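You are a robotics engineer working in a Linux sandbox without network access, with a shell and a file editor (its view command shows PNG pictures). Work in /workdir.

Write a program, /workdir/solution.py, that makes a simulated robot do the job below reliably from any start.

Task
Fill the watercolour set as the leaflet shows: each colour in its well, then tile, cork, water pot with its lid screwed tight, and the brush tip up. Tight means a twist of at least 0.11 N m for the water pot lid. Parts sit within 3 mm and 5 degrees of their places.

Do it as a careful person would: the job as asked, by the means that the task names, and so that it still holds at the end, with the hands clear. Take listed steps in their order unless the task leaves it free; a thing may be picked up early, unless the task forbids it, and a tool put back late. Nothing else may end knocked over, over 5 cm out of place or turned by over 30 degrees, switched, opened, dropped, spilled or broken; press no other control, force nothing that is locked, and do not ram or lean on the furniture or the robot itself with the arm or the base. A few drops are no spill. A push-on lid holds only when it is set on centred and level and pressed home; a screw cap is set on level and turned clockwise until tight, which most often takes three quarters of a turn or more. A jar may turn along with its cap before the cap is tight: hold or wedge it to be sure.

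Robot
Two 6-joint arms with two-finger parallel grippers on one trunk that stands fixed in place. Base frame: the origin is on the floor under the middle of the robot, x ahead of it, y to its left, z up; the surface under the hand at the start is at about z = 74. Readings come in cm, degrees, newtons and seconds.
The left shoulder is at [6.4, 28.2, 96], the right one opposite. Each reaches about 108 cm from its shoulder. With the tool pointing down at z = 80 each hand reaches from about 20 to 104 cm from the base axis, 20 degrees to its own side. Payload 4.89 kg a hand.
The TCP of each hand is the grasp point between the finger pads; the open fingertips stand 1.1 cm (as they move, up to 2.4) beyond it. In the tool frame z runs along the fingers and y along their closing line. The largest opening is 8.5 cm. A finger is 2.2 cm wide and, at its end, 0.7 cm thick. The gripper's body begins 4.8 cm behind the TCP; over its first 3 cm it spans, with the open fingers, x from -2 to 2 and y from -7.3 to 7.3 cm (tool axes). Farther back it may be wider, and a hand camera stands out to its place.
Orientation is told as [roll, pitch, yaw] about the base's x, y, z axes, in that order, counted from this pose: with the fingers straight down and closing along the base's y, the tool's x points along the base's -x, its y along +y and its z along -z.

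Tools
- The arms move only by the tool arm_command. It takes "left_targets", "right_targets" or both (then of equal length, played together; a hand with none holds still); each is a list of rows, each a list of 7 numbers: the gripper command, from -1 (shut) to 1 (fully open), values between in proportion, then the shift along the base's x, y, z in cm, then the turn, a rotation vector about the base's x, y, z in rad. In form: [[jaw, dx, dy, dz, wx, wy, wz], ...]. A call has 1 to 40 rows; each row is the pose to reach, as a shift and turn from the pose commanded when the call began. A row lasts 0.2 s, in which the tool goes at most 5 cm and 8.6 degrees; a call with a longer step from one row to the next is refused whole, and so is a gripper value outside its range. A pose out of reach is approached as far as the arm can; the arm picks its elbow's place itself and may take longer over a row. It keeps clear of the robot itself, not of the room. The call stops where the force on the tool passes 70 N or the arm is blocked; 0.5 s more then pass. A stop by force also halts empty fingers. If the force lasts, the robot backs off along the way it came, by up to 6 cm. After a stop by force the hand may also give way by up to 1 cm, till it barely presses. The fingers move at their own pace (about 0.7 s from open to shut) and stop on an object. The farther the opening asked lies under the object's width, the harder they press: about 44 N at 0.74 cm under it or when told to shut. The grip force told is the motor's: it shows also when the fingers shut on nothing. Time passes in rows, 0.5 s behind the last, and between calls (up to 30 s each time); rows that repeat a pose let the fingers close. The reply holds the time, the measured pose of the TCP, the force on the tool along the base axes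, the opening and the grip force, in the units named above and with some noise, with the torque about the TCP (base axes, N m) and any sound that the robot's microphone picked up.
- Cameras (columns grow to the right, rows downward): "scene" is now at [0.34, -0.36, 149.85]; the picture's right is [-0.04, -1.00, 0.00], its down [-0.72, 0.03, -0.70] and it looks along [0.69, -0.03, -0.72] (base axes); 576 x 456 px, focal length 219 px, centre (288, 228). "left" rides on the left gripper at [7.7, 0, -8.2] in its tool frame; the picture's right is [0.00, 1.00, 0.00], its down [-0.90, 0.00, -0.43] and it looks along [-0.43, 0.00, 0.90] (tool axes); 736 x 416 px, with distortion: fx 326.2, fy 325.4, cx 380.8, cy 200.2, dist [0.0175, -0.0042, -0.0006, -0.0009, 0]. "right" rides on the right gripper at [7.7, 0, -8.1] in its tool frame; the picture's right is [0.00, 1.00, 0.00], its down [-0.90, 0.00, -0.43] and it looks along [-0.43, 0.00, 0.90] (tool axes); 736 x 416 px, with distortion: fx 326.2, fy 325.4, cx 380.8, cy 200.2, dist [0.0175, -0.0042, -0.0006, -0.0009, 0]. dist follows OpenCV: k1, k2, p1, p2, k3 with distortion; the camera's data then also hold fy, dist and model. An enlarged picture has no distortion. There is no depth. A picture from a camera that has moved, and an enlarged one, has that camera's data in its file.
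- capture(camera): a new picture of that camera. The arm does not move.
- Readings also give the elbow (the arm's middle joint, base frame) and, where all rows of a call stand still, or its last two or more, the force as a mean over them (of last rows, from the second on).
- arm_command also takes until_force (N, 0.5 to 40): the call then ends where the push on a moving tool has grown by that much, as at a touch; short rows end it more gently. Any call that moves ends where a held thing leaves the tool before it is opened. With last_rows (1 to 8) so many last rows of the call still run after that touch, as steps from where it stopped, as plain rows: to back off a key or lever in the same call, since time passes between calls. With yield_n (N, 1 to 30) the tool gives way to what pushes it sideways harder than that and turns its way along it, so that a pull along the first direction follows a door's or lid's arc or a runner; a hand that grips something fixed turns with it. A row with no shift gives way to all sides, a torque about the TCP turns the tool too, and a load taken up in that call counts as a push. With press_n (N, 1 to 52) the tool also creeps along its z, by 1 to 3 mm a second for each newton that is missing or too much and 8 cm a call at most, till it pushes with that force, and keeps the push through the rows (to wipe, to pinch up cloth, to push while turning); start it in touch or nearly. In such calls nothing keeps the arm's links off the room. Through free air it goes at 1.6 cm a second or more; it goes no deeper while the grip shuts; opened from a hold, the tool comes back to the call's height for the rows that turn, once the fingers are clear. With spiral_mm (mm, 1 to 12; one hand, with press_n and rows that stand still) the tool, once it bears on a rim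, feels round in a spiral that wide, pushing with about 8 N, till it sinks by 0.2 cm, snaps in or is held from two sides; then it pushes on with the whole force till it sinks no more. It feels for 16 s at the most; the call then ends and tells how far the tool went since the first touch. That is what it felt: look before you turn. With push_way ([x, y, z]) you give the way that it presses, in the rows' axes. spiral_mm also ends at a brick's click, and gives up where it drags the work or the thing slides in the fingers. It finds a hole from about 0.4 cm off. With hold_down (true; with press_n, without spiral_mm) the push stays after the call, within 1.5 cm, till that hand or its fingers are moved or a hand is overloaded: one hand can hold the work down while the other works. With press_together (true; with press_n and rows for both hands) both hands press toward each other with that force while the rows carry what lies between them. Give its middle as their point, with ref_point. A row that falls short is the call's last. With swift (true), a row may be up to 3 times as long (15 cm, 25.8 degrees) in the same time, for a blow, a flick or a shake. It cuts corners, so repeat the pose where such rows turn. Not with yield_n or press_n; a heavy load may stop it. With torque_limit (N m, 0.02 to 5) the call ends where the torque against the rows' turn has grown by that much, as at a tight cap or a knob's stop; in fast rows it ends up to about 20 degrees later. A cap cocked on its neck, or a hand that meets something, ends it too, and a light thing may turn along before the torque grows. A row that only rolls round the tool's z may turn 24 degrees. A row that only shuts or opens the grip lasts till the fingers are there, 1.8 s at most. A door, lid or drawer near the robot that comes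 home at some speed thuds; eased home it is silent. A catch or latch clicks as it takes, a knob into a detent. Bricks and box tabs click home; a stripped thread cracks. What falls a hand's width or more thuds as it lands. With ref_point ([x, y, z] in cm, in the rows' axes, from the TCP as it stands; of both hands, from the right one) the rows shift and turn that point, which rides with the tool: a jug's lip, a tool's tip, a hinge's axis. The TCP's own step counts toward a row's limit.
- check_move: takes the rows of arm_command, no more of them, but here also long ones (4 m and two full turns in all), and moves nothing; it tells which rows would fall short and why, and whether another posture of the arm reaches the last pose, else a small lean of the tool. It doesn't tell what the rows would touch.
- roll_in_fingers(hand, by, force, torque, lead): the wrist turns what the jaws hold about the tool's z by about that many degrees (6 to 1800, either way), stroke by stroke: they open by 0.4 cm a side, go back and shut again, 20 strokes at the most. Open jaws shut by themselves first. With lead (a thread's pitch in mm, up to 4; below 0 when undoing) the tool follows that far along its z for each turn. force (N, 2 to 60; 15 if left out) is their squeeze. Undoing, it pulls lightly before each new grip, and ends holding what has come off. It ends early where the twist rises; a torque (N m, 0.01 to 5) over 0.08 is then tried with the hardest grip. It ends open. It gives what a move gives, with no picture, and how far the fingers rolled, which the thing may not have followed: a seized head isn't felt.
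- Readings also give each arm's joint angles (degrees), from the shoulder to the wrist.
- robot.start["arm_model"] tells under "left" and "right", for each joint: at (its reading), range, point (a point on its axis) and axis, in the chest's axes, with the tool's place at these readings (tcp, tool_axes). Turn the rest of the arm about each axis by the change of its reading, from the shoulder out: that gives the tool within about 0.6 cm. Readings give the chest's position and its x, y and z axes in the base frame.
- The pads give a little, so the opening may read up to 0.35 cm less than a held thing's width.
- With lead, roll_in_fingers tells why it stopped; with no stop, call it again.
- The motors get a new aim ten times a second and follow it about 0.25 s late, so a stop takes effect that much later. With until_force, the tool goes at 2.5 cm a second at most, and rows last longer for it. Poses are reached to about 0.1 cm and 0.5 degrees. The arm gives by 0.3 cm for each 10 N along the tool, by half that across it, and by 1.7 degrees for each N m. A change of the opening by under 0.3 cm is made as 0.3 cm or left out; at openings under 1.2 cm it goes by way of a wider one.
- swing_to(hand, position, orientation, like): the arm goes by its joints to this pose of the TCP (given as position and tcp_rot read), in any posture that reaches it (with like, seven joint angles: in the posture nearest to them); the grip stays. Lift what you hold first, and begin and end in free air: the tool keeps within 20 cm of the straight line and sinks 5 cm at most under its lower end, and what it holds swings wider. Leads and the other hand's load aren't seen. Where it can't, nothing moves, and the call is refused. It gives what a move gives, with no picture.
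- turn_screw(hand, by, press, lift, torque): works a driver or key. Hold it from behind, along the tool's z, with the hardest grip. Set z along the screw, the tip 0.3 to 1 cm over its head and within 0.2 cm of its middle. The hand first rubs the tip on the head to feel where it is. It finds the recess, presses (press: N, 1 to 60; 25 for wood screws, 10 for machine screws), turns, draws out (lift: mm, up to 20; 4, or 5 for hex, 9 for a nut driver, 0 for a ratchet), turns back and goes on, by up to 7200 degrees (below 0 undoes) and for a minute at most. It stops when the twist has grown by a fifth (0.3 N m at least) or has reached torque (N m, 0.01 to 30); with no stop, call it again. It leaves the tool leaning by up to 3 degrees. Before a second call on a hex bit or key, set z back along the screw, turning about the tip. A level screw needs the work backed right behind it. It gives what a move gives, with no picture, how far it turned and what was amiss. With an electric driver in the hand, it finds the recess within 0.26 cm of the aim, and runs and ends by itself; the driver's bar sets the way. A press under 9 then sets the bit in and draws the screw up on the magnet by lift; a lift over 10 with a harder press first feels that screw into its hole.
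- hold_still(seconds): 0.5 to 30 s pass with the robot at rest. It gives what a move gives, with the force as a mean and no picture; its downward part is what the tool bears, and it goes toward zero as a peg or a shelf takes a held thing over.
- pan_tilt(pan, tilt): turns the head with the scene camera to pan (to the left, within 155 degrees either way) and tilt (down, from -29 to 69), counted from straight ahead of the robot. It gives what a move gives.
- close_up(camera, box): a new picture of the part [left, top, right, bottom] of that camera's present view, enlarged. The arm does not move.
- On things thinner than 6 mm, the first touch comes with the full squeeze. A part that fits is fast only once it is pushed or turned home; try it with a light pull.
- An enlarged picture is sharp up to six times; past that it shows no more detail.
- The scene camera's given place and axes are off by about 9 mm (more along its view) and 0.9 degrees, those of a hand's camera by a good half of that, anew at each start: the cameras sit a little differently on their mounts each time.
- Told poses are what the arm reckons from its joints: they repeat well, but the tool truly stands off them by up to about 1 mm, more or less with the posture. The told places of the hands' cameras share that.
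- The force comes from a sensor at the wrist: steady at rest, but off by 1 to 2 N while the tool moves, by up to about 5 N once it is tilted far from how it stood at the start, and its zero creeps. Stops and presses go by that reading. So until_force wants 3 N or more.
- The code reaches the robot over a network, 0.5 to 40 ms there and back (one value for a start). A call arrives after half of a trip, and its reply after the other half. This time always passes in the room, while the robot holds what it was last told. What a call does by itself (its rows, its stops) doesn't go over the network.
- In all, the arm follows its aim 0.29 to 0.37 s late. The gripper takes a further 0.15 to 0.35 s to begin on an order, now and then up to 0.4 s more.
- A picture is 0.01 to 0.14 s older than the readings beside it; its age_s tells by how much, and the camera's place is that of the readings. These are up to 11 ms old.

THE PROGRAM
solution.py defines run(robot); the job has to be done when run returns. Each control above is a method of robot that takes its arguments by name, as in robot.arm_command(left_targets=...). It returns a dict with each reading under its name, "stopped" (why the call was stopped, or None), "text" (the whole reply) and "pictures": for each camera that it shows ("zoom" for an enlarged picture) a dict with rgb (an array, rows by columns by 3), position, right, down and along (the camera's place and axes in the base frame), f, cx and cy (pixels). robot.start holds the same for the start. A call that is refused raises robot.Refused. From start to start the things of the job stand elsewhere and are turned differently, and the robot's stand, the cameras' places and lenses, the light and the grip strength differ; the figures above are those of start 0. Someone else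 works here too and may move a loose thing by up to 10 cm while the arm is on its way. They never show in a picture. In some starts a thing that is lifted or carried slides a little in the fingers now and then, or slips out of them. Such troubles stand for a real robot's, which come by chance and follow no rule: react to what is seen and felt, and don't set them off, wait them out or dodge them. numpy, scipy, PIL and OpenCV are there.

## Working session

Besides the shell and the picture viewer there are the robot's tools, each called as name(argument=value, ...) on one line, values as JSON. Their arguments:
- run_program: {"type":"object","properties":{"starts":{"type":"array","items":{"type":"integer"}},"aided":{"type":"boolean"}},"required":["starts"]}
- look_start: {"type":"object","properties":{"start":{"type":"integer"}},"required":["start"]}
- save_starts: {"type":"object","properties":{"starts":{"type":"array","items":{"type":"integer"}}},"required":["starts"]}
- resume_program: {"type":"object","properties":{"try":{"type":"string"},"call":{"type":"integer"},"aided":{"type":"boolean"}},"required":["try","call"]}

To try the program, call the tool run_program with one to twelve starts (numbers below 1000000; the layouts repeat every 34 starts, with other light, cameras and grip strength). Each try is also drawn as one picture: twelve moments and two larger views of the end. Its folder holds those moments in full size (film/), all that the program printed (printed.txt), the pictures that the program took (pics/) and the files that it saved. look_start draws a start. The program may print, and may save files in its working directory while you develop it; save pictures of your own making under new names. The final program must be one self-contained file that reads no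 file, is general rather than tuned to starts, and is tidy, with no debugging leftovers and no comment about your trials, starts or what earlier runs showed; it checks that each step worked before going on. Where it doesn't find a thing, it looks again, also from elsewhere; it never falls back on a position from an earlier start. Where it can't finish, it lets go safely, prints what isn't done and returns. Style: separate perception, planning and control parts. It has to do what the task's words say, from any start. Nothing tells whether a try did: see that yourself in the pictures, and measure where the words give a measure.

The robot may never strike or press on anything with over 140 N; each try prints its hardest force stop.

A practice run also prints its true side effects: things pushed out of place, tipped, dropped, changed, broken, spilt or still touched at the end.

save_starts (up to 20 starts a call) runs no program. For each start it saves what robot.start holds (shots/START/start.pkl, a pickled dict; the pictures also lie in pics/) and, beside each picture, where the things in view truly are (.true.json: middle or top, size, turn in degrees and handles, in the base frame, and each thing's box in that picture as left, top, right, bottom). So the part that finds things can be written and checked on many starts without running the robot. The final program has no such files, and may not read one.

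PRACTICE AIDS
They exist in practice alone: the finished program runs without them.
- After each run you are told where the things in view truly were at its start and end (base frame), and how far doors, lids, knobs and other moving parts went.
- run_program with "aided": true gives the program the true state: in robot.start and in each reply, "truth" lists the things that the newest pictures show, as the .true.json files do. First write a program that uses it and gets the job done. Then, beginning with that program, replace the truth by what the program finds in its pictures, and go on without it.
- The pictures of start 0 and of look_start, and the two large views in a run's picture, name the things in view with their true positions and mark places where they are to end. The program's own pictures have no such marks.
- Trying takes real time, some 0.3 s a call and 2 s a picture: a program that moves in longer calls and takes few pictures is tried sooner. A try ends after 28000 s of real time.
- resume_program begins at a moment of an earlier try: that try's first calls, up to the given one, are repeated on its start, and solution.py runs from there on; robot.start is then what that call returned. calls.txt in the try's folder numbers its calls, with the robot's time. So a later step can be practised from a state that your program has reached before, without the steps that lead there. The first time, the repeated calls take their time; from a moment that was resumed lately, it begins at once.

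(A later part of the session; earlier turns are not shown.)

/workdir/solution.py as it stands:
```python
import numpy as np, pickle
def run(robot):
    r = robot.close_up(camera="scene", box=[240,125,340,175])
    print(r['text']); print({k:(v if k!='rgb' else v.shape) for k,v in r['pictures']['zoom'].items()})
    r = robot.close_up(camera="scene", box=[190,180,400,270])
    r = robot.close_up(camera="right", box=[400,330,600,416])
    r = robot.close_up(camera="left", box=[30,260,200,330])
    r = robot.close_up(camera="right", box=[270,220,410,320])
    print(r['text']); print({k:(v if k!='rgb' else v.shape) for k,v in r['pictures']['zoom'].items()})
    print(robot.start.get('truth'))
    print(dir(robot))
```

View /workdir/runs/003_start0/pics/001_zoom.png

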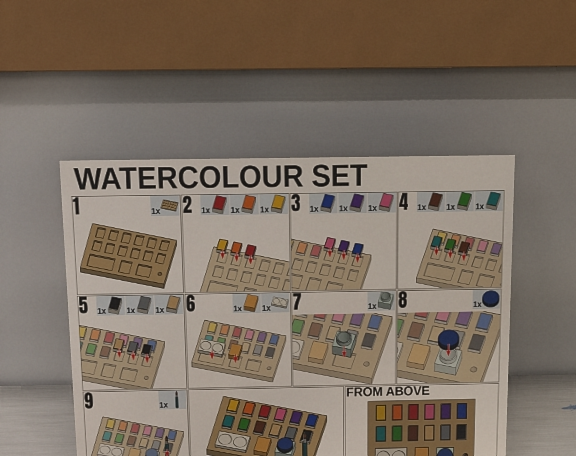

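View /workdir/runs/003_start0/film.png

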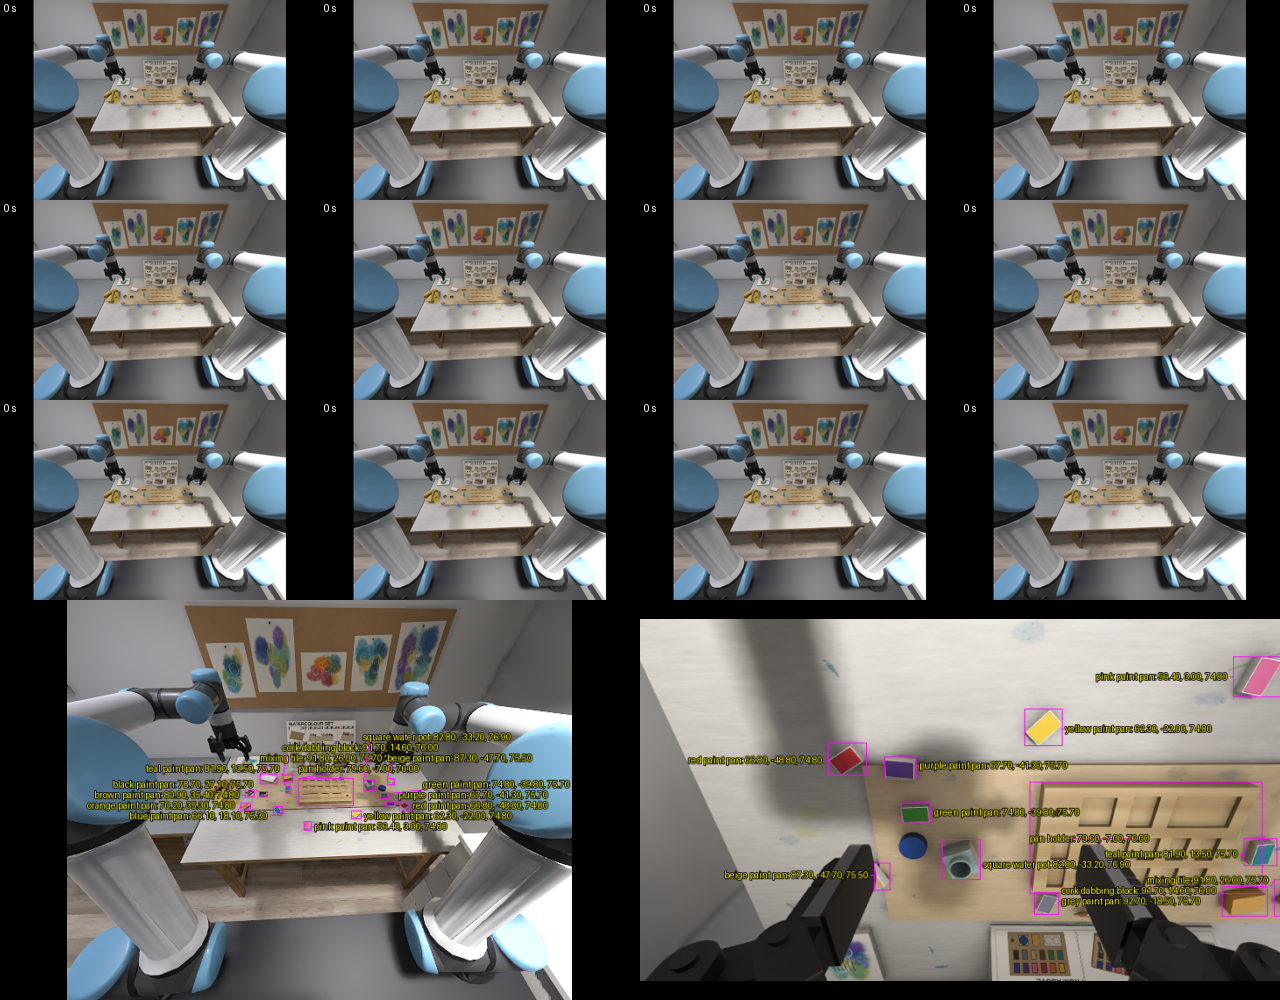

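View /workdir/runs/003_start0/pics/004_zoom.png

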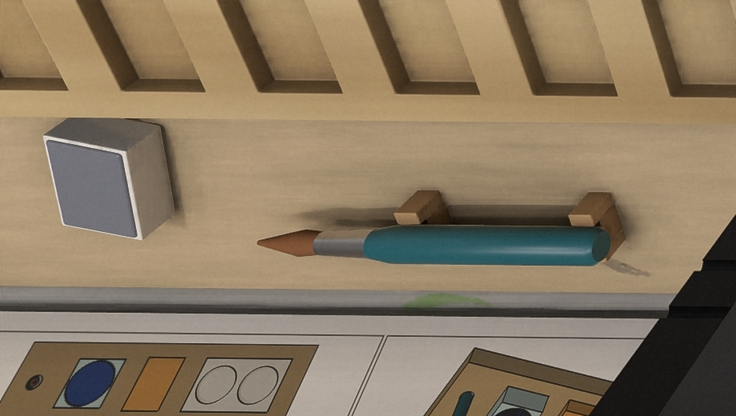

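View /workdir/runs/003_start0/pics/005_zoom.png

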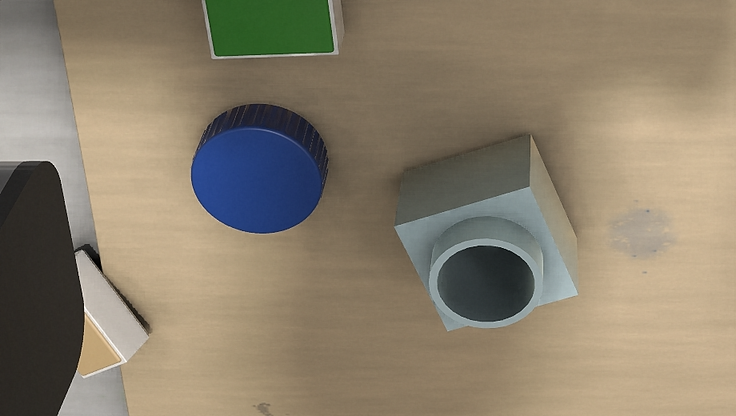

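```bash
cd /workdir; mkdir -p dev; cat > dev/stats.py <<'EOF'
import json, pickle, numpy as np
allr={}
for s in range(34):
    th={}
    for c in ['scene','left','right']:
        for t in json.load(open(f'shots/{s}/pics/000_{c}.true.json'))['things']: th[t['name']]=t
    st=pickle.load(open(f'shots/{s}/start.pkl','rb'))
    h=th['pan holder']; a=np.radians(h['yaw']+90); R=np.array([[np.cos(a),np.sin(a)],[-np.sin(a),np.cos(a)]])
    print(s,len(th),h['centre'],h['yaw'],h['size'],st['left_position'],st['right_position'],st['head pan, tilt'],st['pictures']['scene']['f'],st['pictures']['left']['f'],[(n.split()[0],t['tilt']) for n,t in th.items() if t['tilt']])
    for n,t in th.items():
        allr.setdefault(n,[]).append(list(R@(np.array(t['centre'][:2])-h['centre'][:2]))+t['centre']+t['size'])
for n,v in allr.items():
    v=np.array(v); print(n,len(v),v.min(0).round(1),v.max(0).round(1))
EOF
python3 dev/stats.py
```

```text
0 16 [79.6, -7.0, 76.0] -90.0 [29.0, 19.0, 2.2] [66.9, 30.51, 106.53] [61.61, -31.07, 104.18] [-2.3, 45.9] 219.1 326.2 [('blue', 15), ('beige', 21)]
1 16 [79.6, -12.0, 76.0] -90.0 [29.0, 19.0, 2.2] [53.39, 16.93, 104.47] [69.27, -40.9, 100.27] [-5.9, 44.8] 233.0 326.2 [('pink', 30), ('beige', 27), ('square', 14)]
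2 16 [74.6, -17.0, 76.0] -90.0 [29.0, 19.0, 2.2] [54.8, 11.99, 104.13] [59.29, -32.3, 99.88] [-16.2, 50.3] 277.6 326.2 [('yellow', 23), ('pink', 20), ('blue', 17), ('brown', 26), ('black', 16), ('square', 10)]
3 16 [74.6, -17.0, 76.0] -90.0 [29.0, 19.0, 2.2] [61.64, 14.94, 101.87] [63.95, -46.27, 109.75] [-11.0, 46.9] 229.7 326.2 [('red', 27), ('green', 23), ('mixing', 11)]
4 16 [79.6, -12.0, 76.0] -90.0 [29.0, 19.0, 2.2] [58.59, 12.73, 106.75] [54.98, -32.45, 104.69] [-12.2, 37.9] 215.2 326.2 [('orange', 19)]
5 16 [79.6, -12.0, 76.0] -90.0 [29.0, 19.0, 2.2] [55.06, 10.62, 103.89] [49.99, -36.17, 107.41] [-6.5, 44.3] 242.0 326.2 [('red', 15), ('square', 13)]
6 16 [69.6, -17.0, 76.0] -90.0 [29.0, 19.0, 2.2] [55.6, 6.81, 108.73] [62.84, -44.97, 106.03] [-14.3, 48.8] 230.8 326.2 [('purple', 16)]
7 16 [74.6, -12.0, 76.0] -90.0 [29.0, 19.0, 2.2] [65.85, 24.21, 101.75] [51.13, -33.54, 99.39] [-11.9, 47.1] 256.3 326.2 [('pink', 22), ('purple', 17), ('brown', 17), ('black', 27), ('square', 16)]
8 16 [74.6, -17.0, 76.0] -90.0 [29.0, 19.0, 2.2] [54.36, 13.74, 103.27] [53.5, -41.72, 104.52] [-12.4, 44.2] 222.4 326.2 [('yellow', 90), ('orange', 18)]
9 16 [69.6, -12.0, 76.0] -90.0 [29.0, 19.0, 2.2] [54.45, 13.35, 99.79] [57.7, -35.45, 100.33] [-10.1, 49.4] 230.3 326.2 [('pink', 13), ('blue', 90), ('brown', 18)]
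10 16 [79.6, -17.0, 76.0] -90.0 [29.0, 19.0, 2.2] [55.63, 6.55, 103.38] [53.7, -34.78, 104.58] [-10.5, 45.7] 237.5 326.2 [('orange', 14), ('blue', 16), ('brown', 23), ('beige', 23)]
11 16 [59.6, -12.0, 76.0] -90.0 [29.0, 19.0, 2.2] [54.79, 11.89, 108.83] [51.25, -22.7, 107.74] [-15.8, 47.8] 257.1 326.2 [('yellow', 15), ('orange', 15), ('black', 24), ('mixing', 9)]
12 16 [79.6, -22.0, 76.0] -90.0 [29.0, 19.0, 2.2] [55.98, 2.72, 107.81] [47.35, -37.33, 107.68] [-14.7, 44.1] 283.0 326.2 [('yellow', 15), ('orange', 22), ('red', 24), ('blue', 90), ('green', 18)]
13 16 [79.6, -22.0, 76.0] -90.0 [29.0, 19.0, 2.2] [55.38, 8.26, 103.47] [63.82, -44.38, 100.7] [-8.1, 42.5] 215.0 326.2 [('black', 30), ('square', 14)]
14 16 [69.6, -17.0, 76.0] -90.0 [29.0, 19.0, 2.2] [55.71, 6.11, 107.76] [66.77, -40.85, 100.08] [-13.5, 49.3] 250.7 326.2 [('orange', 18), ('mixing', 11), ('square', 12)]
15 16 [59.6, -12.0, 76.0] -90.0 [29.0, 19.0, 2.2] [62.24, 14.96, 105.43] [54.63, -34.35, 102.45] [-8.4, 51.1] 239.5 326.2 [('blue', 22)]
16 16 [59.6, -12.0, 76.0] -90.0 [29.0, 19.0, 2.2] [67.85, 23.98, 99.67] [60.14, -28.07, 104.99] [-6.0, 51.8] 226.8 326.2 [('black', 18)]
17 16 [59.6, -12.0, 76.0] -90.0 [29.0, 19.0, 2.2] [54.69, 12.34, 107.23] [55.59, -29.97, 99.6] [-7.4, 52.2] 215.5 326.2 [('red', 15), ('mixing', 13)]
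18 16 [69.6, -17.0, 76.0] -90.0 [29.0, 19.0, 2.2] [58.3, 18.29, 109.54] [58.09, -44.34, 109.35] [-9.8, 48.4] 268.9 326.2 [('blue', 17), ('mixing', 13)]
19 16 [74.6, -12.0, 76.0] -90.0 [29.0, 19.0, 2.2] [62.13, 21.72, 102.08] [63.02, -37.82, 100.26] [-4.0, 48.3] 247.1 326.2 [('green', 13), ('black', 21), ('mixing', 8)]
20 16 [79.7, -18.8, 76.0] 91.0 [29.0, 19.0, 2.2] [54.5, 13.03, 102.52] [55.33, -41.89, 106.54] [-16.6, 44.0] 240.3 326.2 [('yellow', 13), ('orange', 27), ('red', 18)]
21 16 [69.6, -22.0, 76.0] -90.0 [29.0, 19.0, 2.2] [64.19, 7.4, 99.81] [57.38, -36.62, 100.64] [-17.3, 49.2] 215.0 326.2 [('blue', 19), ('black', 16), ('square', 14)]
22 16 [69.6, -17.0, 76.0] -90.0 [29.0, 19.0, 2.2] [63.89, 12.13, 103.92] [57.11, -50.58, 101.92] [-12.2, 46.3] 280.8 326.2 [('orange', 15), ('pink', 18), ('blue', 15), ('green', 16), ('brown', 14)]
23 16 [69.6, -12.0, 76.0] -90.0 [29.0, 19.0, 2.2] [56.64, 24.52, 106.01] [60.62, -28.1, 100.15] [-4.9, 35.8] 220.2 326.2 [('orange', 24), ('black', 16), ('mixing', 9)]
24 16 [74.6, -17.0, 76.0] -90.0 [29.0, 19.0, 2.2] [55.71, 6.32, 107.5] [56.76, -38.79, 103.77] [-9.9, 47.9] 230.3 326.2 [('yellow', 27)]
25 16 [79.6, -22.0, 76.0] -90.0 [29.0, 19.0, 2.2] [64.12, 8.34, 100.33] [48.08, -37.0, 107.59] [-15.4, 45.7] 258.3 326.2 [('black', 22), ('mixing', 15)]
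26 16 [79.6, -7.0, 76.0] -90.0 [29.0, 19.0, 2.2] [50.57, 24.22, 109.39] [65.49, -30.87, 104.16] [-2.0, 45.0] 253.6 326.2 [('green', 14)]
27 16 [69.6, -12.0, 76.0] -90.0 [29.0, 19.0, 2.2] [62.27, 19.42, 101.36] [54.53, -36.21, 106.55] [-15.0, 43.1] 278.1 326.2 [('yellow', 15), ('orange', 15), ('red', 18), ('green', 22)]
28 16 [79.6, -12.0, 76.0] -90.0 [29.0, 19.0, 2.2] [54.98, 11.04, 105.87] [61.49, -34.52, 104.24] [-5.3, 34.2] 268.3 326.2 [('pink', 27), ('blue', 16)]
29 16 [59.6, -12.0, 76.0] -90.0 [29.0, 19.0, 2.2] [63.48, 16.72, 102.39] [53.91, -29.14, 108.68] [-9.9, 52.1] 289.1 326.2 [('red', 16), ('blue', 25)]
30 16 [79.6, -7.0, 76.0] -90.0 [29.0, 19.0, 2.2] [56.61, 25.47, 104.5] [57.73, -31.44, 108.82] [-5.5, 45.0] 232.3 326.2 [('orange', 27), ('brown', 21)]
31 16 [74.6, -12.0, 76.0] -90.0 [29.0, 19.0, 2.2] [54.29, 13.87, 102.6] [65.05, -31.74, 101.56] [-10.6, 47.3] 241.1 326.2 [('square', 15)]
32 16 [79.6, -12.0, 76.0] -90.0 [29.0, 19.0, 2.2] [58.26, 14.31, 105.07] [49.89, -25.57, 106.22] [-4.5, 44.3] 277.5 326.2 [('black', 25)]
33 16 [69.6, -17.0, 76.0] -90.0 [29.0, 19.0, 2.2] [54.65, 12.48, 108.78] [51.53, -34.12, 99.1] [-14.3, 48.0] 253.9 326.2 [('green', 26), ('square', 16)]
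pan holder 34 [  0.    0.   59.6 -22.   76.   29.   19.    2.2] [ 0.   0.  79.7 -7.  76.  29.  19.   2.2]
yellow paint pan 34 [-26.3 -37.5  46.2 -59.3  74.8   2.6   4.    1.6] [ 14.    6.   74.4 -22.   75.7   2.6   4.    1.6]
orange paint pan 34 [-11.9 -47.7  54.6   7.3  74.8   2.6   4.    1.6] [20.6 42.9 99.7 35.3 75.7  2.6  4.   1.6]
red paint pan 34 [-12.8 -43.   54.8 -65.   74.8   2.6   4.    1.6] [ 20.4  34.3  96.9 -32.8  75.7   2.6   4.    1.6]
pink paint pan 34 [-24.4 -11.3  37.3 -19.   74.8   2.6   4.    1.6] [25.5 24.1 76.5 13.  75.7  2.6  4.   1.6]
purple paint pan 34 [-26.7 -37.3  36.2 -55.8  74.8   2.6   4.    1.6] [  6.7  18.1  75.1 -24.1  75.7   2.6   4.    1.6]
blue paint pan 34 [-27.7 -38.3  46.3   5.9  74.8   2.6   4.    1.6] [ 7.3 42.2 77.1 29.3 75.7  2.6  4.   1.6]
teal paint pan 34 [ -1.  -28.   60.6 -13.3  75.7   2.6   4.    1.6] [16.4 23.3 95.5 14.8 75.7  2.6  4.   1.6]
green paint pan 34 [-27.6 -37.5  37.4 -53.   74.8   2.6   4.    1.6] [ 17.4  13.4  74.8 -24.6  75.7   2.6   4.    1.6]
brown paint pan 34 [ -5.2 -37.   60.1  -0.3  74.8   2.6   4.    1.6] [ 20.4  42.5 100.   35.4  75.7   2.6   4.    1.6]
beige paint pan 34 [-13.5 -42.8  59.  -60.3  74.8   2.6   4.    1.6] [ 19.7  35.4  99.3 -33.9  75.7   2.6   4.    1.6]
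grey paint pan 34 [-13.9 -21.3  60.6 -42.   75.7   2.6   4.    1.6] [16.9 10.8 94.6 -6.2 75.7  2.6  4.   1.6]
black paint pan 34 [-22.3 -37.7  46.3   4.1  74.8   2.6   4.    1.6] [22.9 41.4 78.7 32.1 75.7  2.6  4.   1.6]
mixing tile 34 [-18.9 -35.2  70.8   8.   75.4   8.6   5.    1.6] [20.5 41.6 99.7 29.6 75.7  8.6  5.   1.6]
cork dabbing block 34 [-13.9 -20.1  60.8 -24.1  76.    3.6   5.    2.2] [17.  23.4 96.6 14.6 76.   3.6  5.   2.2]
square water pot 34 [ -9.1 -42.9  69.2 -59.2  76.    4.6   4.6   4.1] [ 20.9  19.5 100.5 -33.   76.9   4.6   4.6   4.1]
```

View /workdir/pics/scenes1.png

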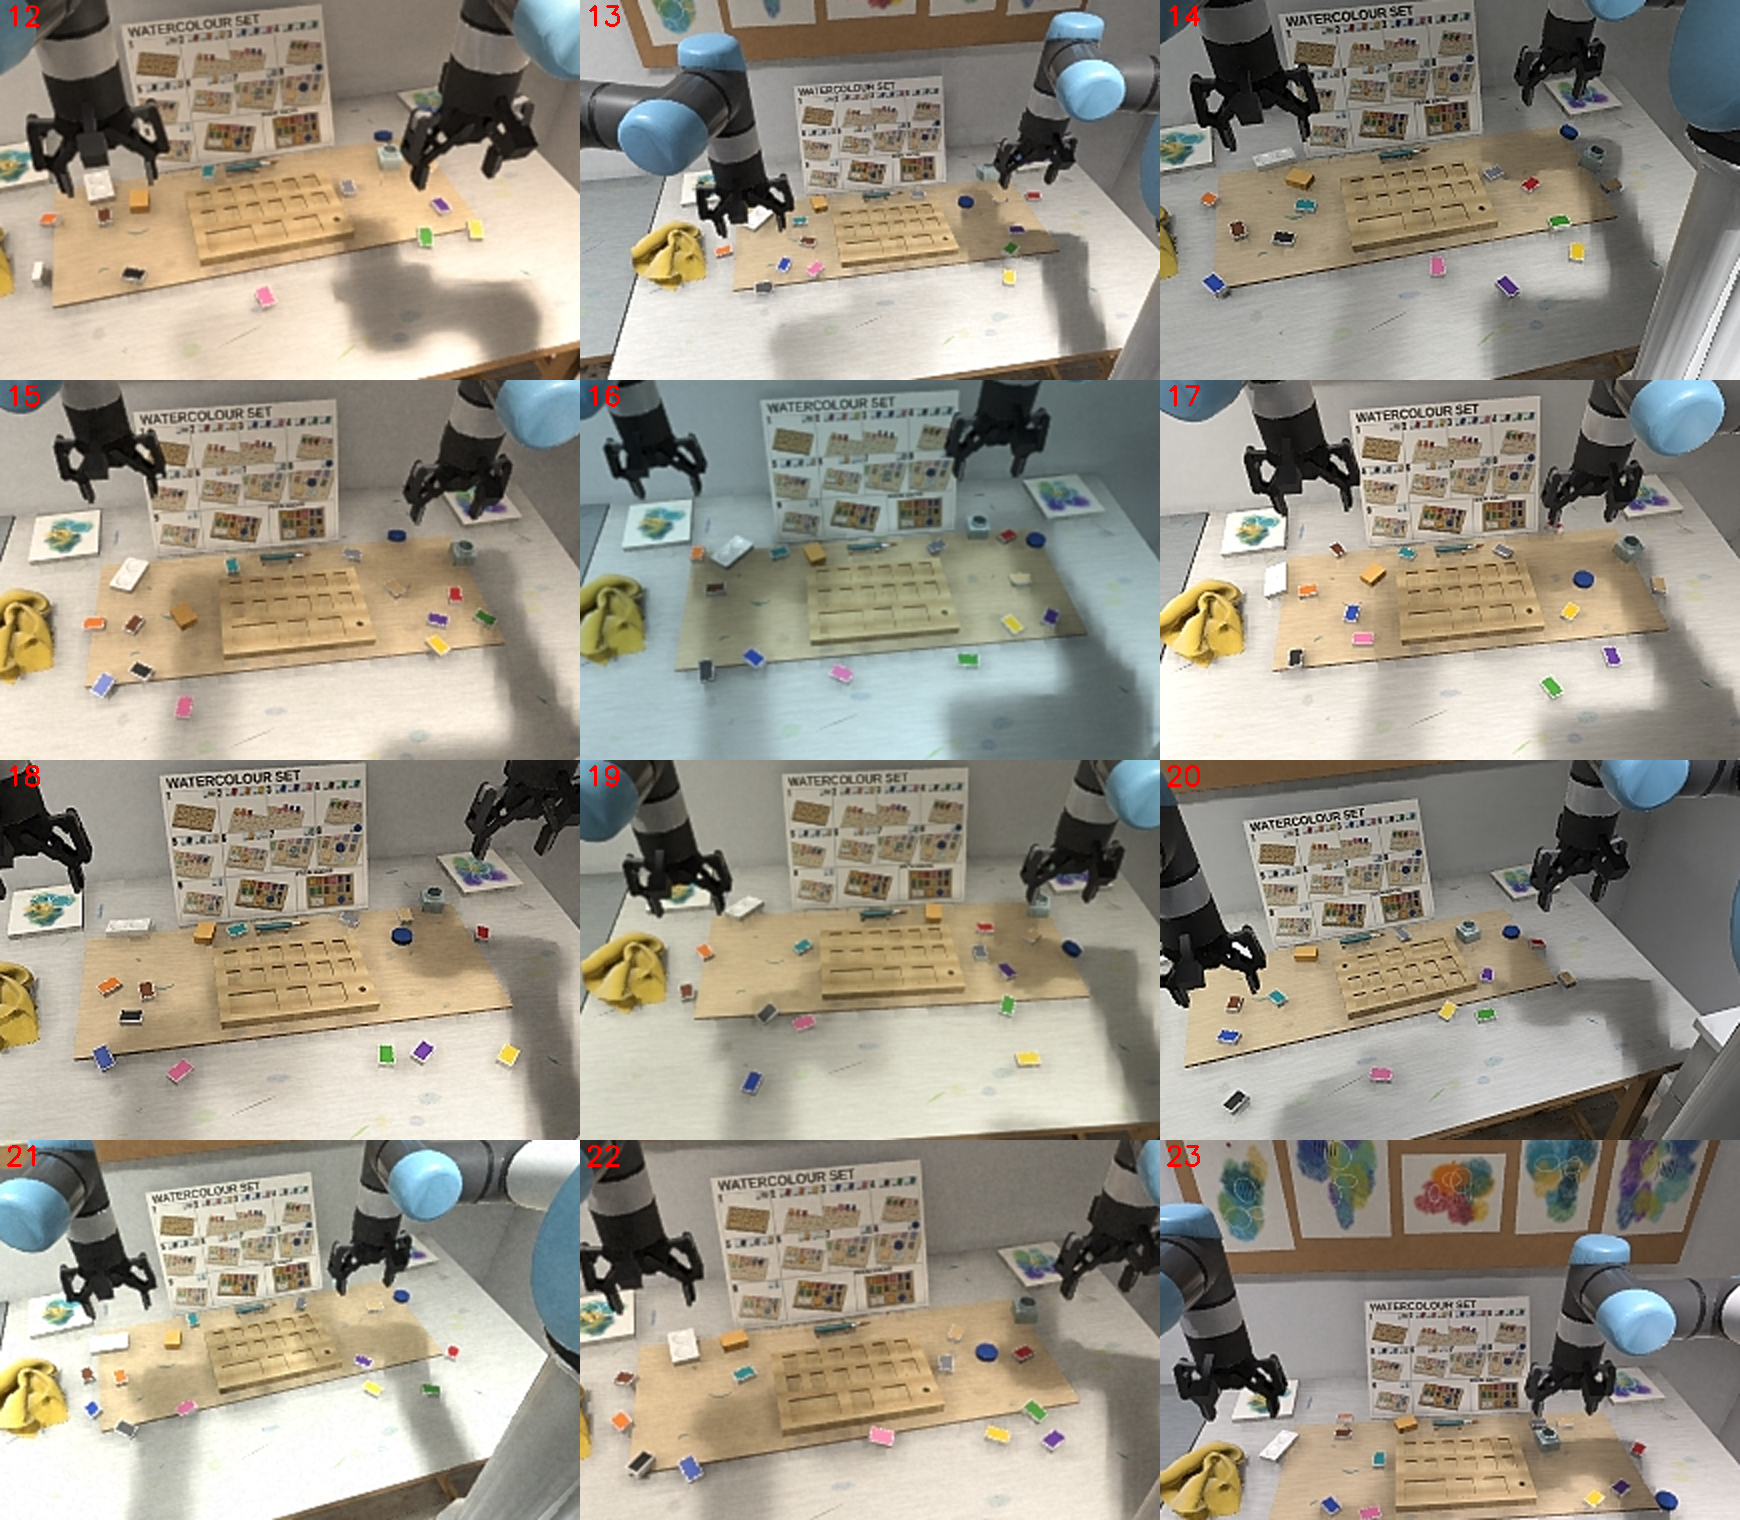

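View /workdir/pics/scenes2.png

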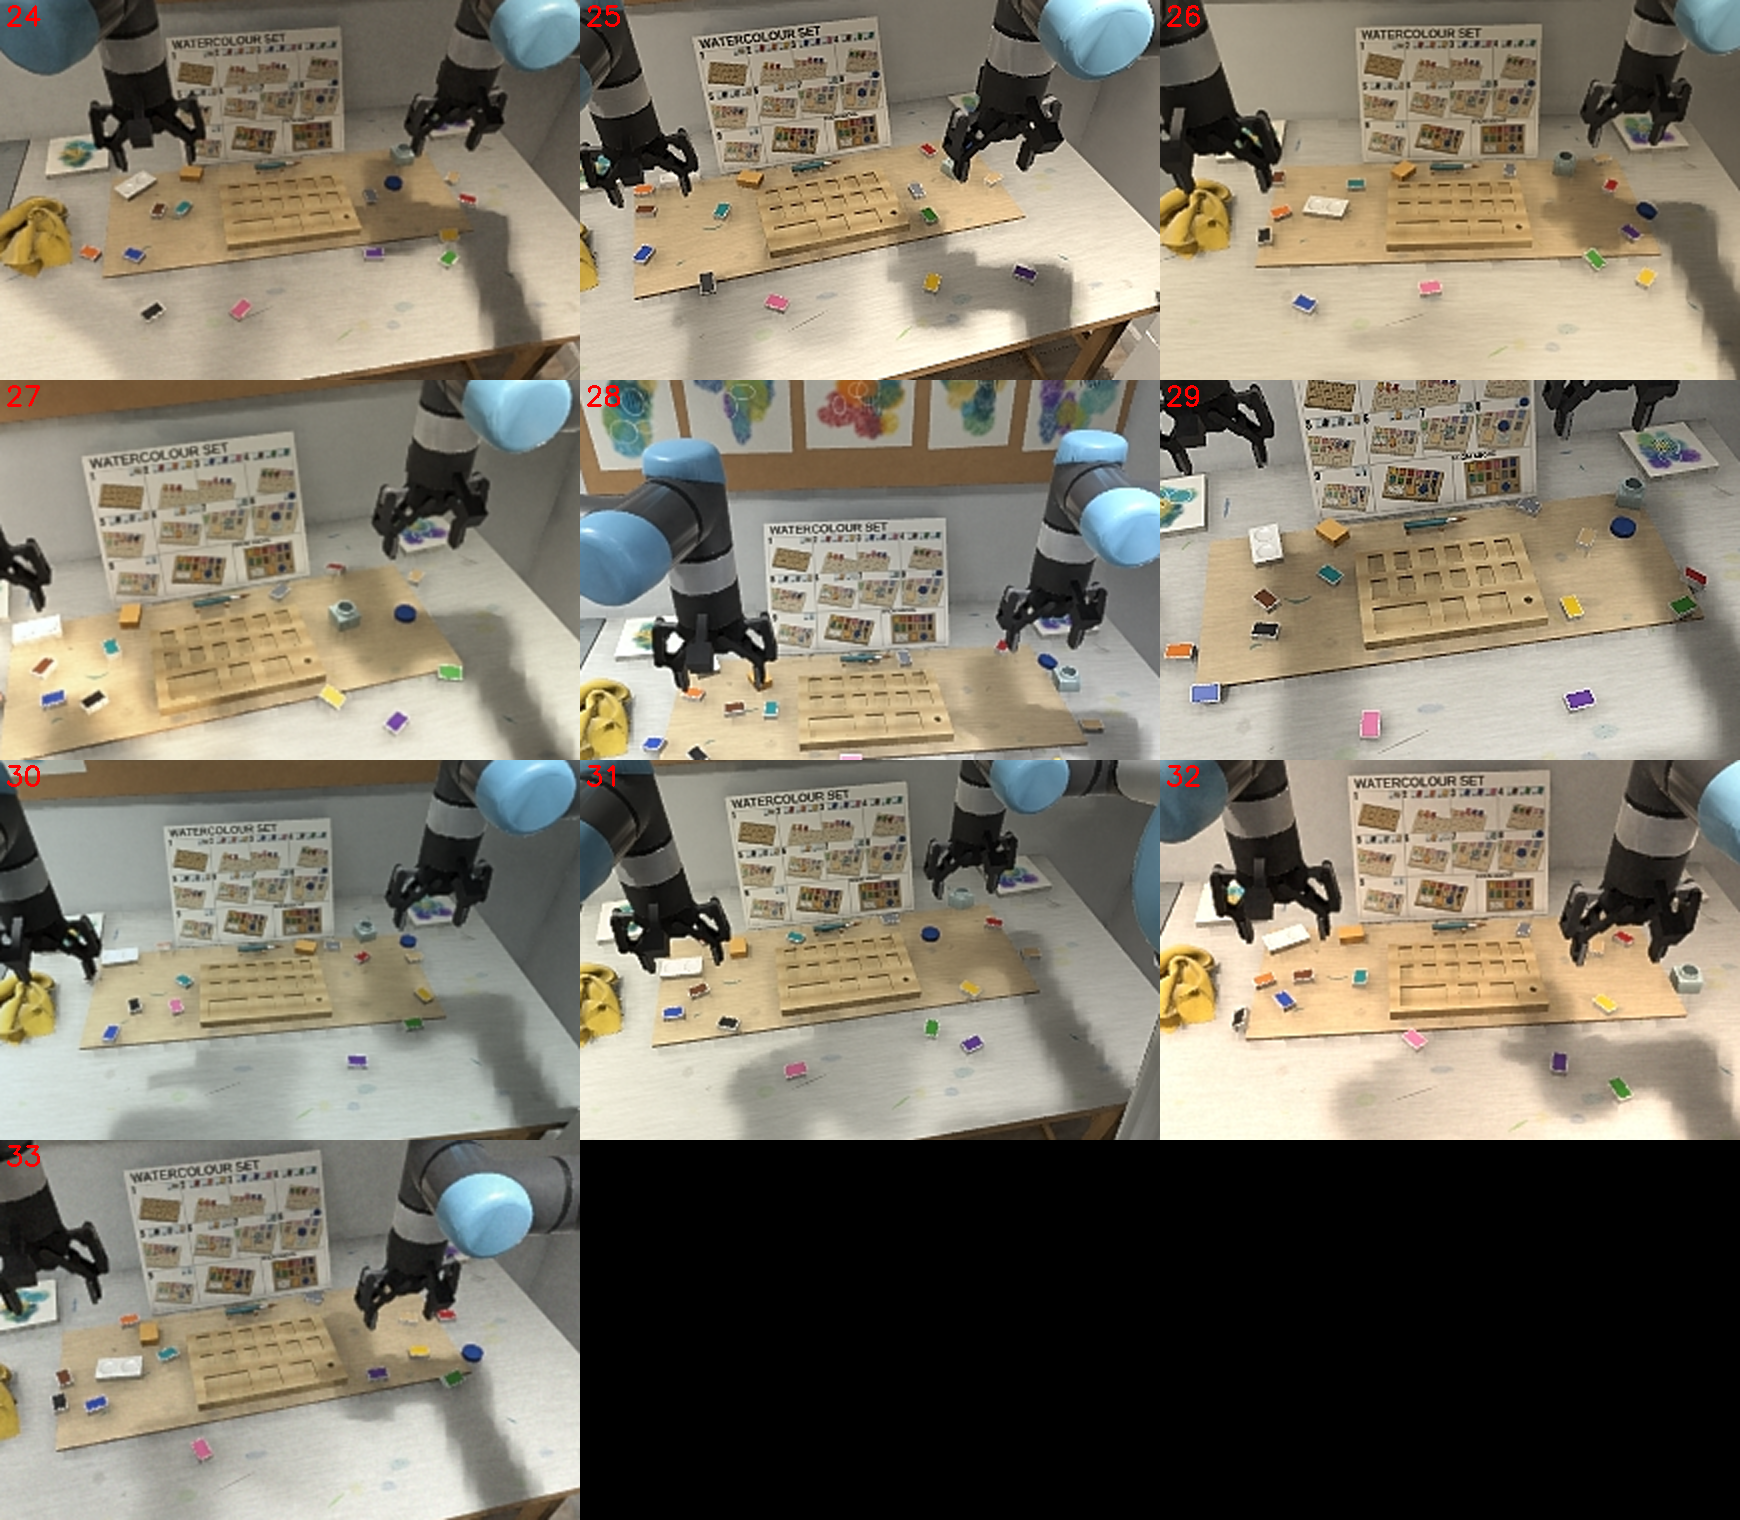

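```bash
cd /workdir; cat > dev/lib0.py <<'EOF'
import numpy as np, pickle, time, cv2
from scipy.spatial.transform import Rotation as Rot
R0=np.diag([-1.,1,-1])
def ori(roll=0,pitch=0,yaw=0): return Rot.from_euler('xyz',[roll,pitch,yaw],degrees=True).as_matrix()@R0
class B:
    def __init__(s,robot):
        s.r=robot; s.last=robot.start; s.jaw={'left':1,'right':1}; s.log=[]
    def pose(s,h): return np.array(s.last[h+'_position']), ori(*s.last[h+'_tcp_rot'])
    def move(s,h,p,R,jaw=None,step=4.5,hold=1,**k):
        p0,Ra=s.pose(h)
        if jaw is not None: s.jaw[h]=jaw
        d=np.array(p)-p0; w=Rot.from_matrix(R@Ra.T).as_rotvec()
        n=int(max(1,np.ceil(np.linalg.norm(d)/step),np.ceil(np.degrees(np.linalg.norm(w))/8)))
        rows=[[s.jaw[h],*(d*i/n),*(w*i/n)] for i in list(range(1,n+1))+[n]*hold]
        t=time.time()
        s.last=s.r.arm_command(**{h+'_targets':[[float(x) for x in r] for r in rows]},**k)
        p1,R1=s.pose(h)
        print('move',h,np.round(p,2),'err',(p1-p).round(2),np.degrees(Rot.from_matrix(R1@R.T).as_rotvec()).round(2),s.last['stopped'],'F',s.last[h+'_contact_force'],'w',s.last[h+'_grip_width'],list(s.last.get('pictures',{})),'t',s.last['clock'],round(time.time()-t,1))
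        return s.last
    def snap(s,h,box=None,tag=''):
        t=time.time()
        r=s.r.capture(camera=h) if box is None else s.r.close_up(camera=h,box=box)
        pic=r['pictures'][h if box is None else 'zoom']
        s.log.append(dict(tag=tag,cam=h,box=box,pic=pic,state={k:v for k,v in s.last.items() if k not in('pictures','truth')},truth=r.get('truth')))
        print('snap',tag,list(r),round(time.time()-t,1))
        return pic
    def save(s): pickle.dump(s.log,open('log.pkl','wb'))
EOF
cat dev/lib0.py > solution.py; cat >> solution.py <<'EOF'
def run(robot):
    b=B(robot)
    T={t['name']:t for t in robot.start['truth']}
    c=np.array(T['pan holder']['centre'])
    r=b.move('right',[c[0]-5,c[1],90],ori())
    print(r['text'])
    b.snap('right',tag='h0')
    b.snap('right',[184,40,552,248],tag='h0z')
    b.move('right',[c[0]+3,c[1],95],ori(0,-25,0),jaw=-1)
    b.snap('right',tag='leaf')
    b.move('right',[c[0]+0,c[1],98],ori(0,-50,0))
    b.snap('right',tag='leaf')
    b.snap('right',[184,40,552,248],tag='leafz')
    b.move('right',[c[0]+12,c[1],86],ori(0,0,0),jaw=1)
    b.snap('right',tag='brush')
    b.move('right',[c[0]-5,c[1],90],ori(0,0,90))
    b.snap('right',tag='h90')
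    b.snap('scene',[230,110,380,230],tag='grip')
    b.move('right',[c[0]-5,c[1],90],ori(0,0,-60))
    b.snap('right',tag='h-60')
    b.save()
EOF
```

```text
(no output)
```

run_program(starts=[0], aided=true)

```text
start 0: the program ran to its end; ended at 16 s after 15 calls; force stops 0; side effects: none; picture: runs/004_start0/film.png
truly, at the start (base frame, cm): pan holder middle [79.6, -7.0, 76.0], turned -90.0 degrees; yellow paint pan middle [62.3, -22.0, 74.8], turned -135.0 degrees; orange paint pan middle [70.2, 35.3, 74.8], turned 50.0 degrees; red paint pan middle [66.8, -48.8, 74.8], turned 32.0 degrees; pink paint pan middle [56.4, 3.0, 74.8], turned -101.0 degrees; purple paint pan middle [67.7, -41.3, 75.7], turned 174.0 degrees; blue paint pan middle [66.1, 18.1, 75.3], turned 124.0 degrees; teal paint pan middle [81.9, 13.5, 75.7], turned -82.0 degrees; green paint pan middle [74.8, -39.8, 75.7], turned -178.0 degrees; brown paint pan middle [80.9, 35.4, 74.8], turned -126.0 degrees; beige paint pan middle [87.3, -47.7, 75.5], turned -53.0 degrees; grey paint pan middle [92.7, -18.5, 75.7], turned 75.0 degrees; black paint pan middle [78.7, 27.1, 75.7], turned 4.0 degrees; mixing tile middle [91.8, 26.0, 75.7], turned -112.0 degrees; cork dabbing block middle [91.7, 14.6, 76.0], turned 14.0 degrees; square water pot middle [82.8, -33.2, 76.9], turned -160.0 degrees
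truly, at the end (base frame, cm): pan holder middle [79.6, -7.0, 76.0], turned -90.0 degrees; yellow paint pan middle [62.3, -22.0, 74.8], turned -135.0 degrees; orange paint pan middle [70.2, 35.3, 74.8], turned 50.0 degrees; pink paint pan middle [56.4, 3.0, 74.8], turned -101.0 degrees; blue paint pan middle [66.1, 18.1, 75.3], turned 124.0 degrees; teal paint pan middle [81.9, 13.5, 75.7], turned -82.0 degrees; green paint pan middle [74.8, -39.8, 75.7], turned -178.0 degrees; brown paint pan middle [80.9, 35.4, 74.8], turned -126.0 degrees; grey paint pan middle [92.7, -18.5, 75.7], turned 75.0 degrees; black paint pan middle [78.7, 27.1, 75.7], turned 4.0 degrees; mixing tile middle [91.8, 26.0, 75.7], turned -112.0 degrees; cork dabbing block middle [91.7, 14.6, 76.0], turned 14.0 degrees; square water pot middle [82.8, -33.2, 76.9], turned -160.0 degrees; pocket brush middle [94.9, -7.7, 76.4], turned 0.0 degrees; water pot lid middle [80.9, -40.8, 75.6], turned 175.0 degrees; watercolour board middle [83.1, -7.0, 75.0], turned -90.0 degrees
move right [74.6 -7.  90. ] err [-0.02 -0.02 -0.03] [0. 0. 0.] None F [-0.2, -0.7, 0.0] w 8.52 [] t 2.3 0.6
clock: 2.3
left_position: [66.88, 30.52, 106.54]
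left_tcp_rot: [0.0, 0.0, 0.1]
left_contact_force: [0.0, 0.0, -0.1]
left_moment: [0.0, 0.02, 0.03]
left_grip_width: 8.52
left_grasp_force: 0.1
left_joint angles: [-1.8, 16.1, 0.0, 82.9, 99.0, 90.0, -1.7]
left_elbow: [17.82, 41.7, 136.8]
right_position: [74.58, -7.02, 89.97]
right_tcp_rot: [0.0, 0.0, 0.0]
right_contact_force: [-0.2, -0.7, 0.0]
right_moment: [0.09, -0.03, 0.01]
right_grip_width: 8.52
right_grasp_force: 0.0
right_joint angles: [17.0, 42.7, 0.0, 66.6, 109.3, 90.0, 17.0]
right_elbow: [33.4, -32.9, 127.22]
right joints allow a turn about the tool's z of: [150.0, -190.0]
chest position: [-0.01, 0.01, 95.99]
chest axes: [[1.0, 0.0001, 0.0001], [-0.0001, 1.0, 0.0], [-0.0001, 0.0, 1.0]]
head pan, tilt: [-2.3, 45.9]
snap h0 ['stopped', 'text', 'taken', 'truth', 'pictures'] 0.7
snap h0z ['stopped', 'text', '2.00 times; it has an f, cx and cy of its own', 'truth', 'pictures'] 0.5
move right [82.6 -7.  95. ] err [-0.05 -0.07  0.09] [-0.09 -0.1   0.06] None F [-0.6, -0.4, -0.7] w 0.0 [] t 4.1 0.5
snap leaf ['stopped', 'text', 'taken', 'truth', 'pictures'] 0.6
move right [79.6 -7.  98. ] err [ 0.05  0.07 -0.11] [ 0.13 -0.   -0.15] None F [-0.3, -0.2, -1.0] w 0.0 [] t 5.8 0.7
snap leaf ['stopped', 'text', 'taken', 'truth', 'pictures'] 1.2
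snap leafz ['stopped', 'text', '2.00 times; it has an f, cx and cy of its own', 'truth', 'pictures'] 0.5
move right [91.6 -7.  86. ] err [-0.36 -0.01  0.48] [ 0.2 -1.8 -0.1] None F [0.2, 0.2, -0.1] w 8.52 [] t 8.0 0.6
snap brush ['stopped', 'text', 'taken', 'truth', 'pictures'] 0.6
move right [74.6 -7.  90. ] err [-0.04 -0.04 -0.05] [-0.1 -0.3  0.2] None F [0.2, -0.1, -0.3] w 8.52 [] t 11.4 0.8
snap h90 ['stopped', 'text', 'taken', 'truth', 'pictures'] 0.7
snap grip ['stopped', 'text', '3.80 times; it has an f, cx and cy of its own', 'truth', 'pictures'] 0.4
move right [74.6 -7.  90. ] err [-0.02  0.04  0.08] [ 0.05 -0.09 -0.1 ] None F [0.6, 0.3, -0.3] w 8.52 [] t 16.2 1.0
snap h-60 ['stopped', 'text', 'taken', 'truth', 'pictures'] 0.7
```

```bash
cd /workdir; ls runs/004_start0/ runs/004_start0/pics; python3 - <<'EOF'
import pickle,cv2,numpy as np
L=pickle.load(open('runs/004_start0/log.pkl','rb'))
ims=[cv2.resize(l['pic']['rgb'],(736,416))[...,::-1] for l in L]
cv2.imwrite('pics/m.png',np.vstack([np.hstack(ims[i*2:i*2+2]) for i in range(4)]))
seen=set()
for l in L:
    for t in l['truth']:
        if 'pan' not in t['name'] and t['name'] not in seen: seen.add(t['name']); print(t)
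EOF
```

```text
runs/004_start0/:
calls.txt
film
film.png
log.pkl
pics
printed.txt
solution.py

runs/004_start0/pics:
000_left.json
000_left.png
000_right.json
000_right.png
000_scene.json
000_scene.png
002_right.json
002_right.png
003_zoom.json
003_zoom.png
005_right.json
005_right.png
008_right.json
008_right.png
009_zoom.json
009_zoom.png
011_right.json
011_right.png
014_right.json
014_right.png
015_zoom.json
015_zoom.png
017_right.json
017_right.png
{'name': 'mixing tile', 'centre': [91.8, 26.0, 75.7], 'size': [8.6, 5.0, 1.6], 'yaw': -112.0, 'tilt': 0, 'foot_top_z': [74.9, 76.5]}
{'name': 'cork dabbing block', 'centre': [91.7, 14.6, 76.0], 'size': [3.6, 5.0, 2.2], 'yaw': 14.0, 'tilt': 0, 'foot_top_z': [74.9, 77.1]}
{'name': 'square water pot', 'centre': [82.8, -33.2, 76.9], 'size': [4.6, 4.6, 4.1], 'yaw': -160.0, 'tilt': 0, 'foot_top_z': [74.9, 79.0]}
```

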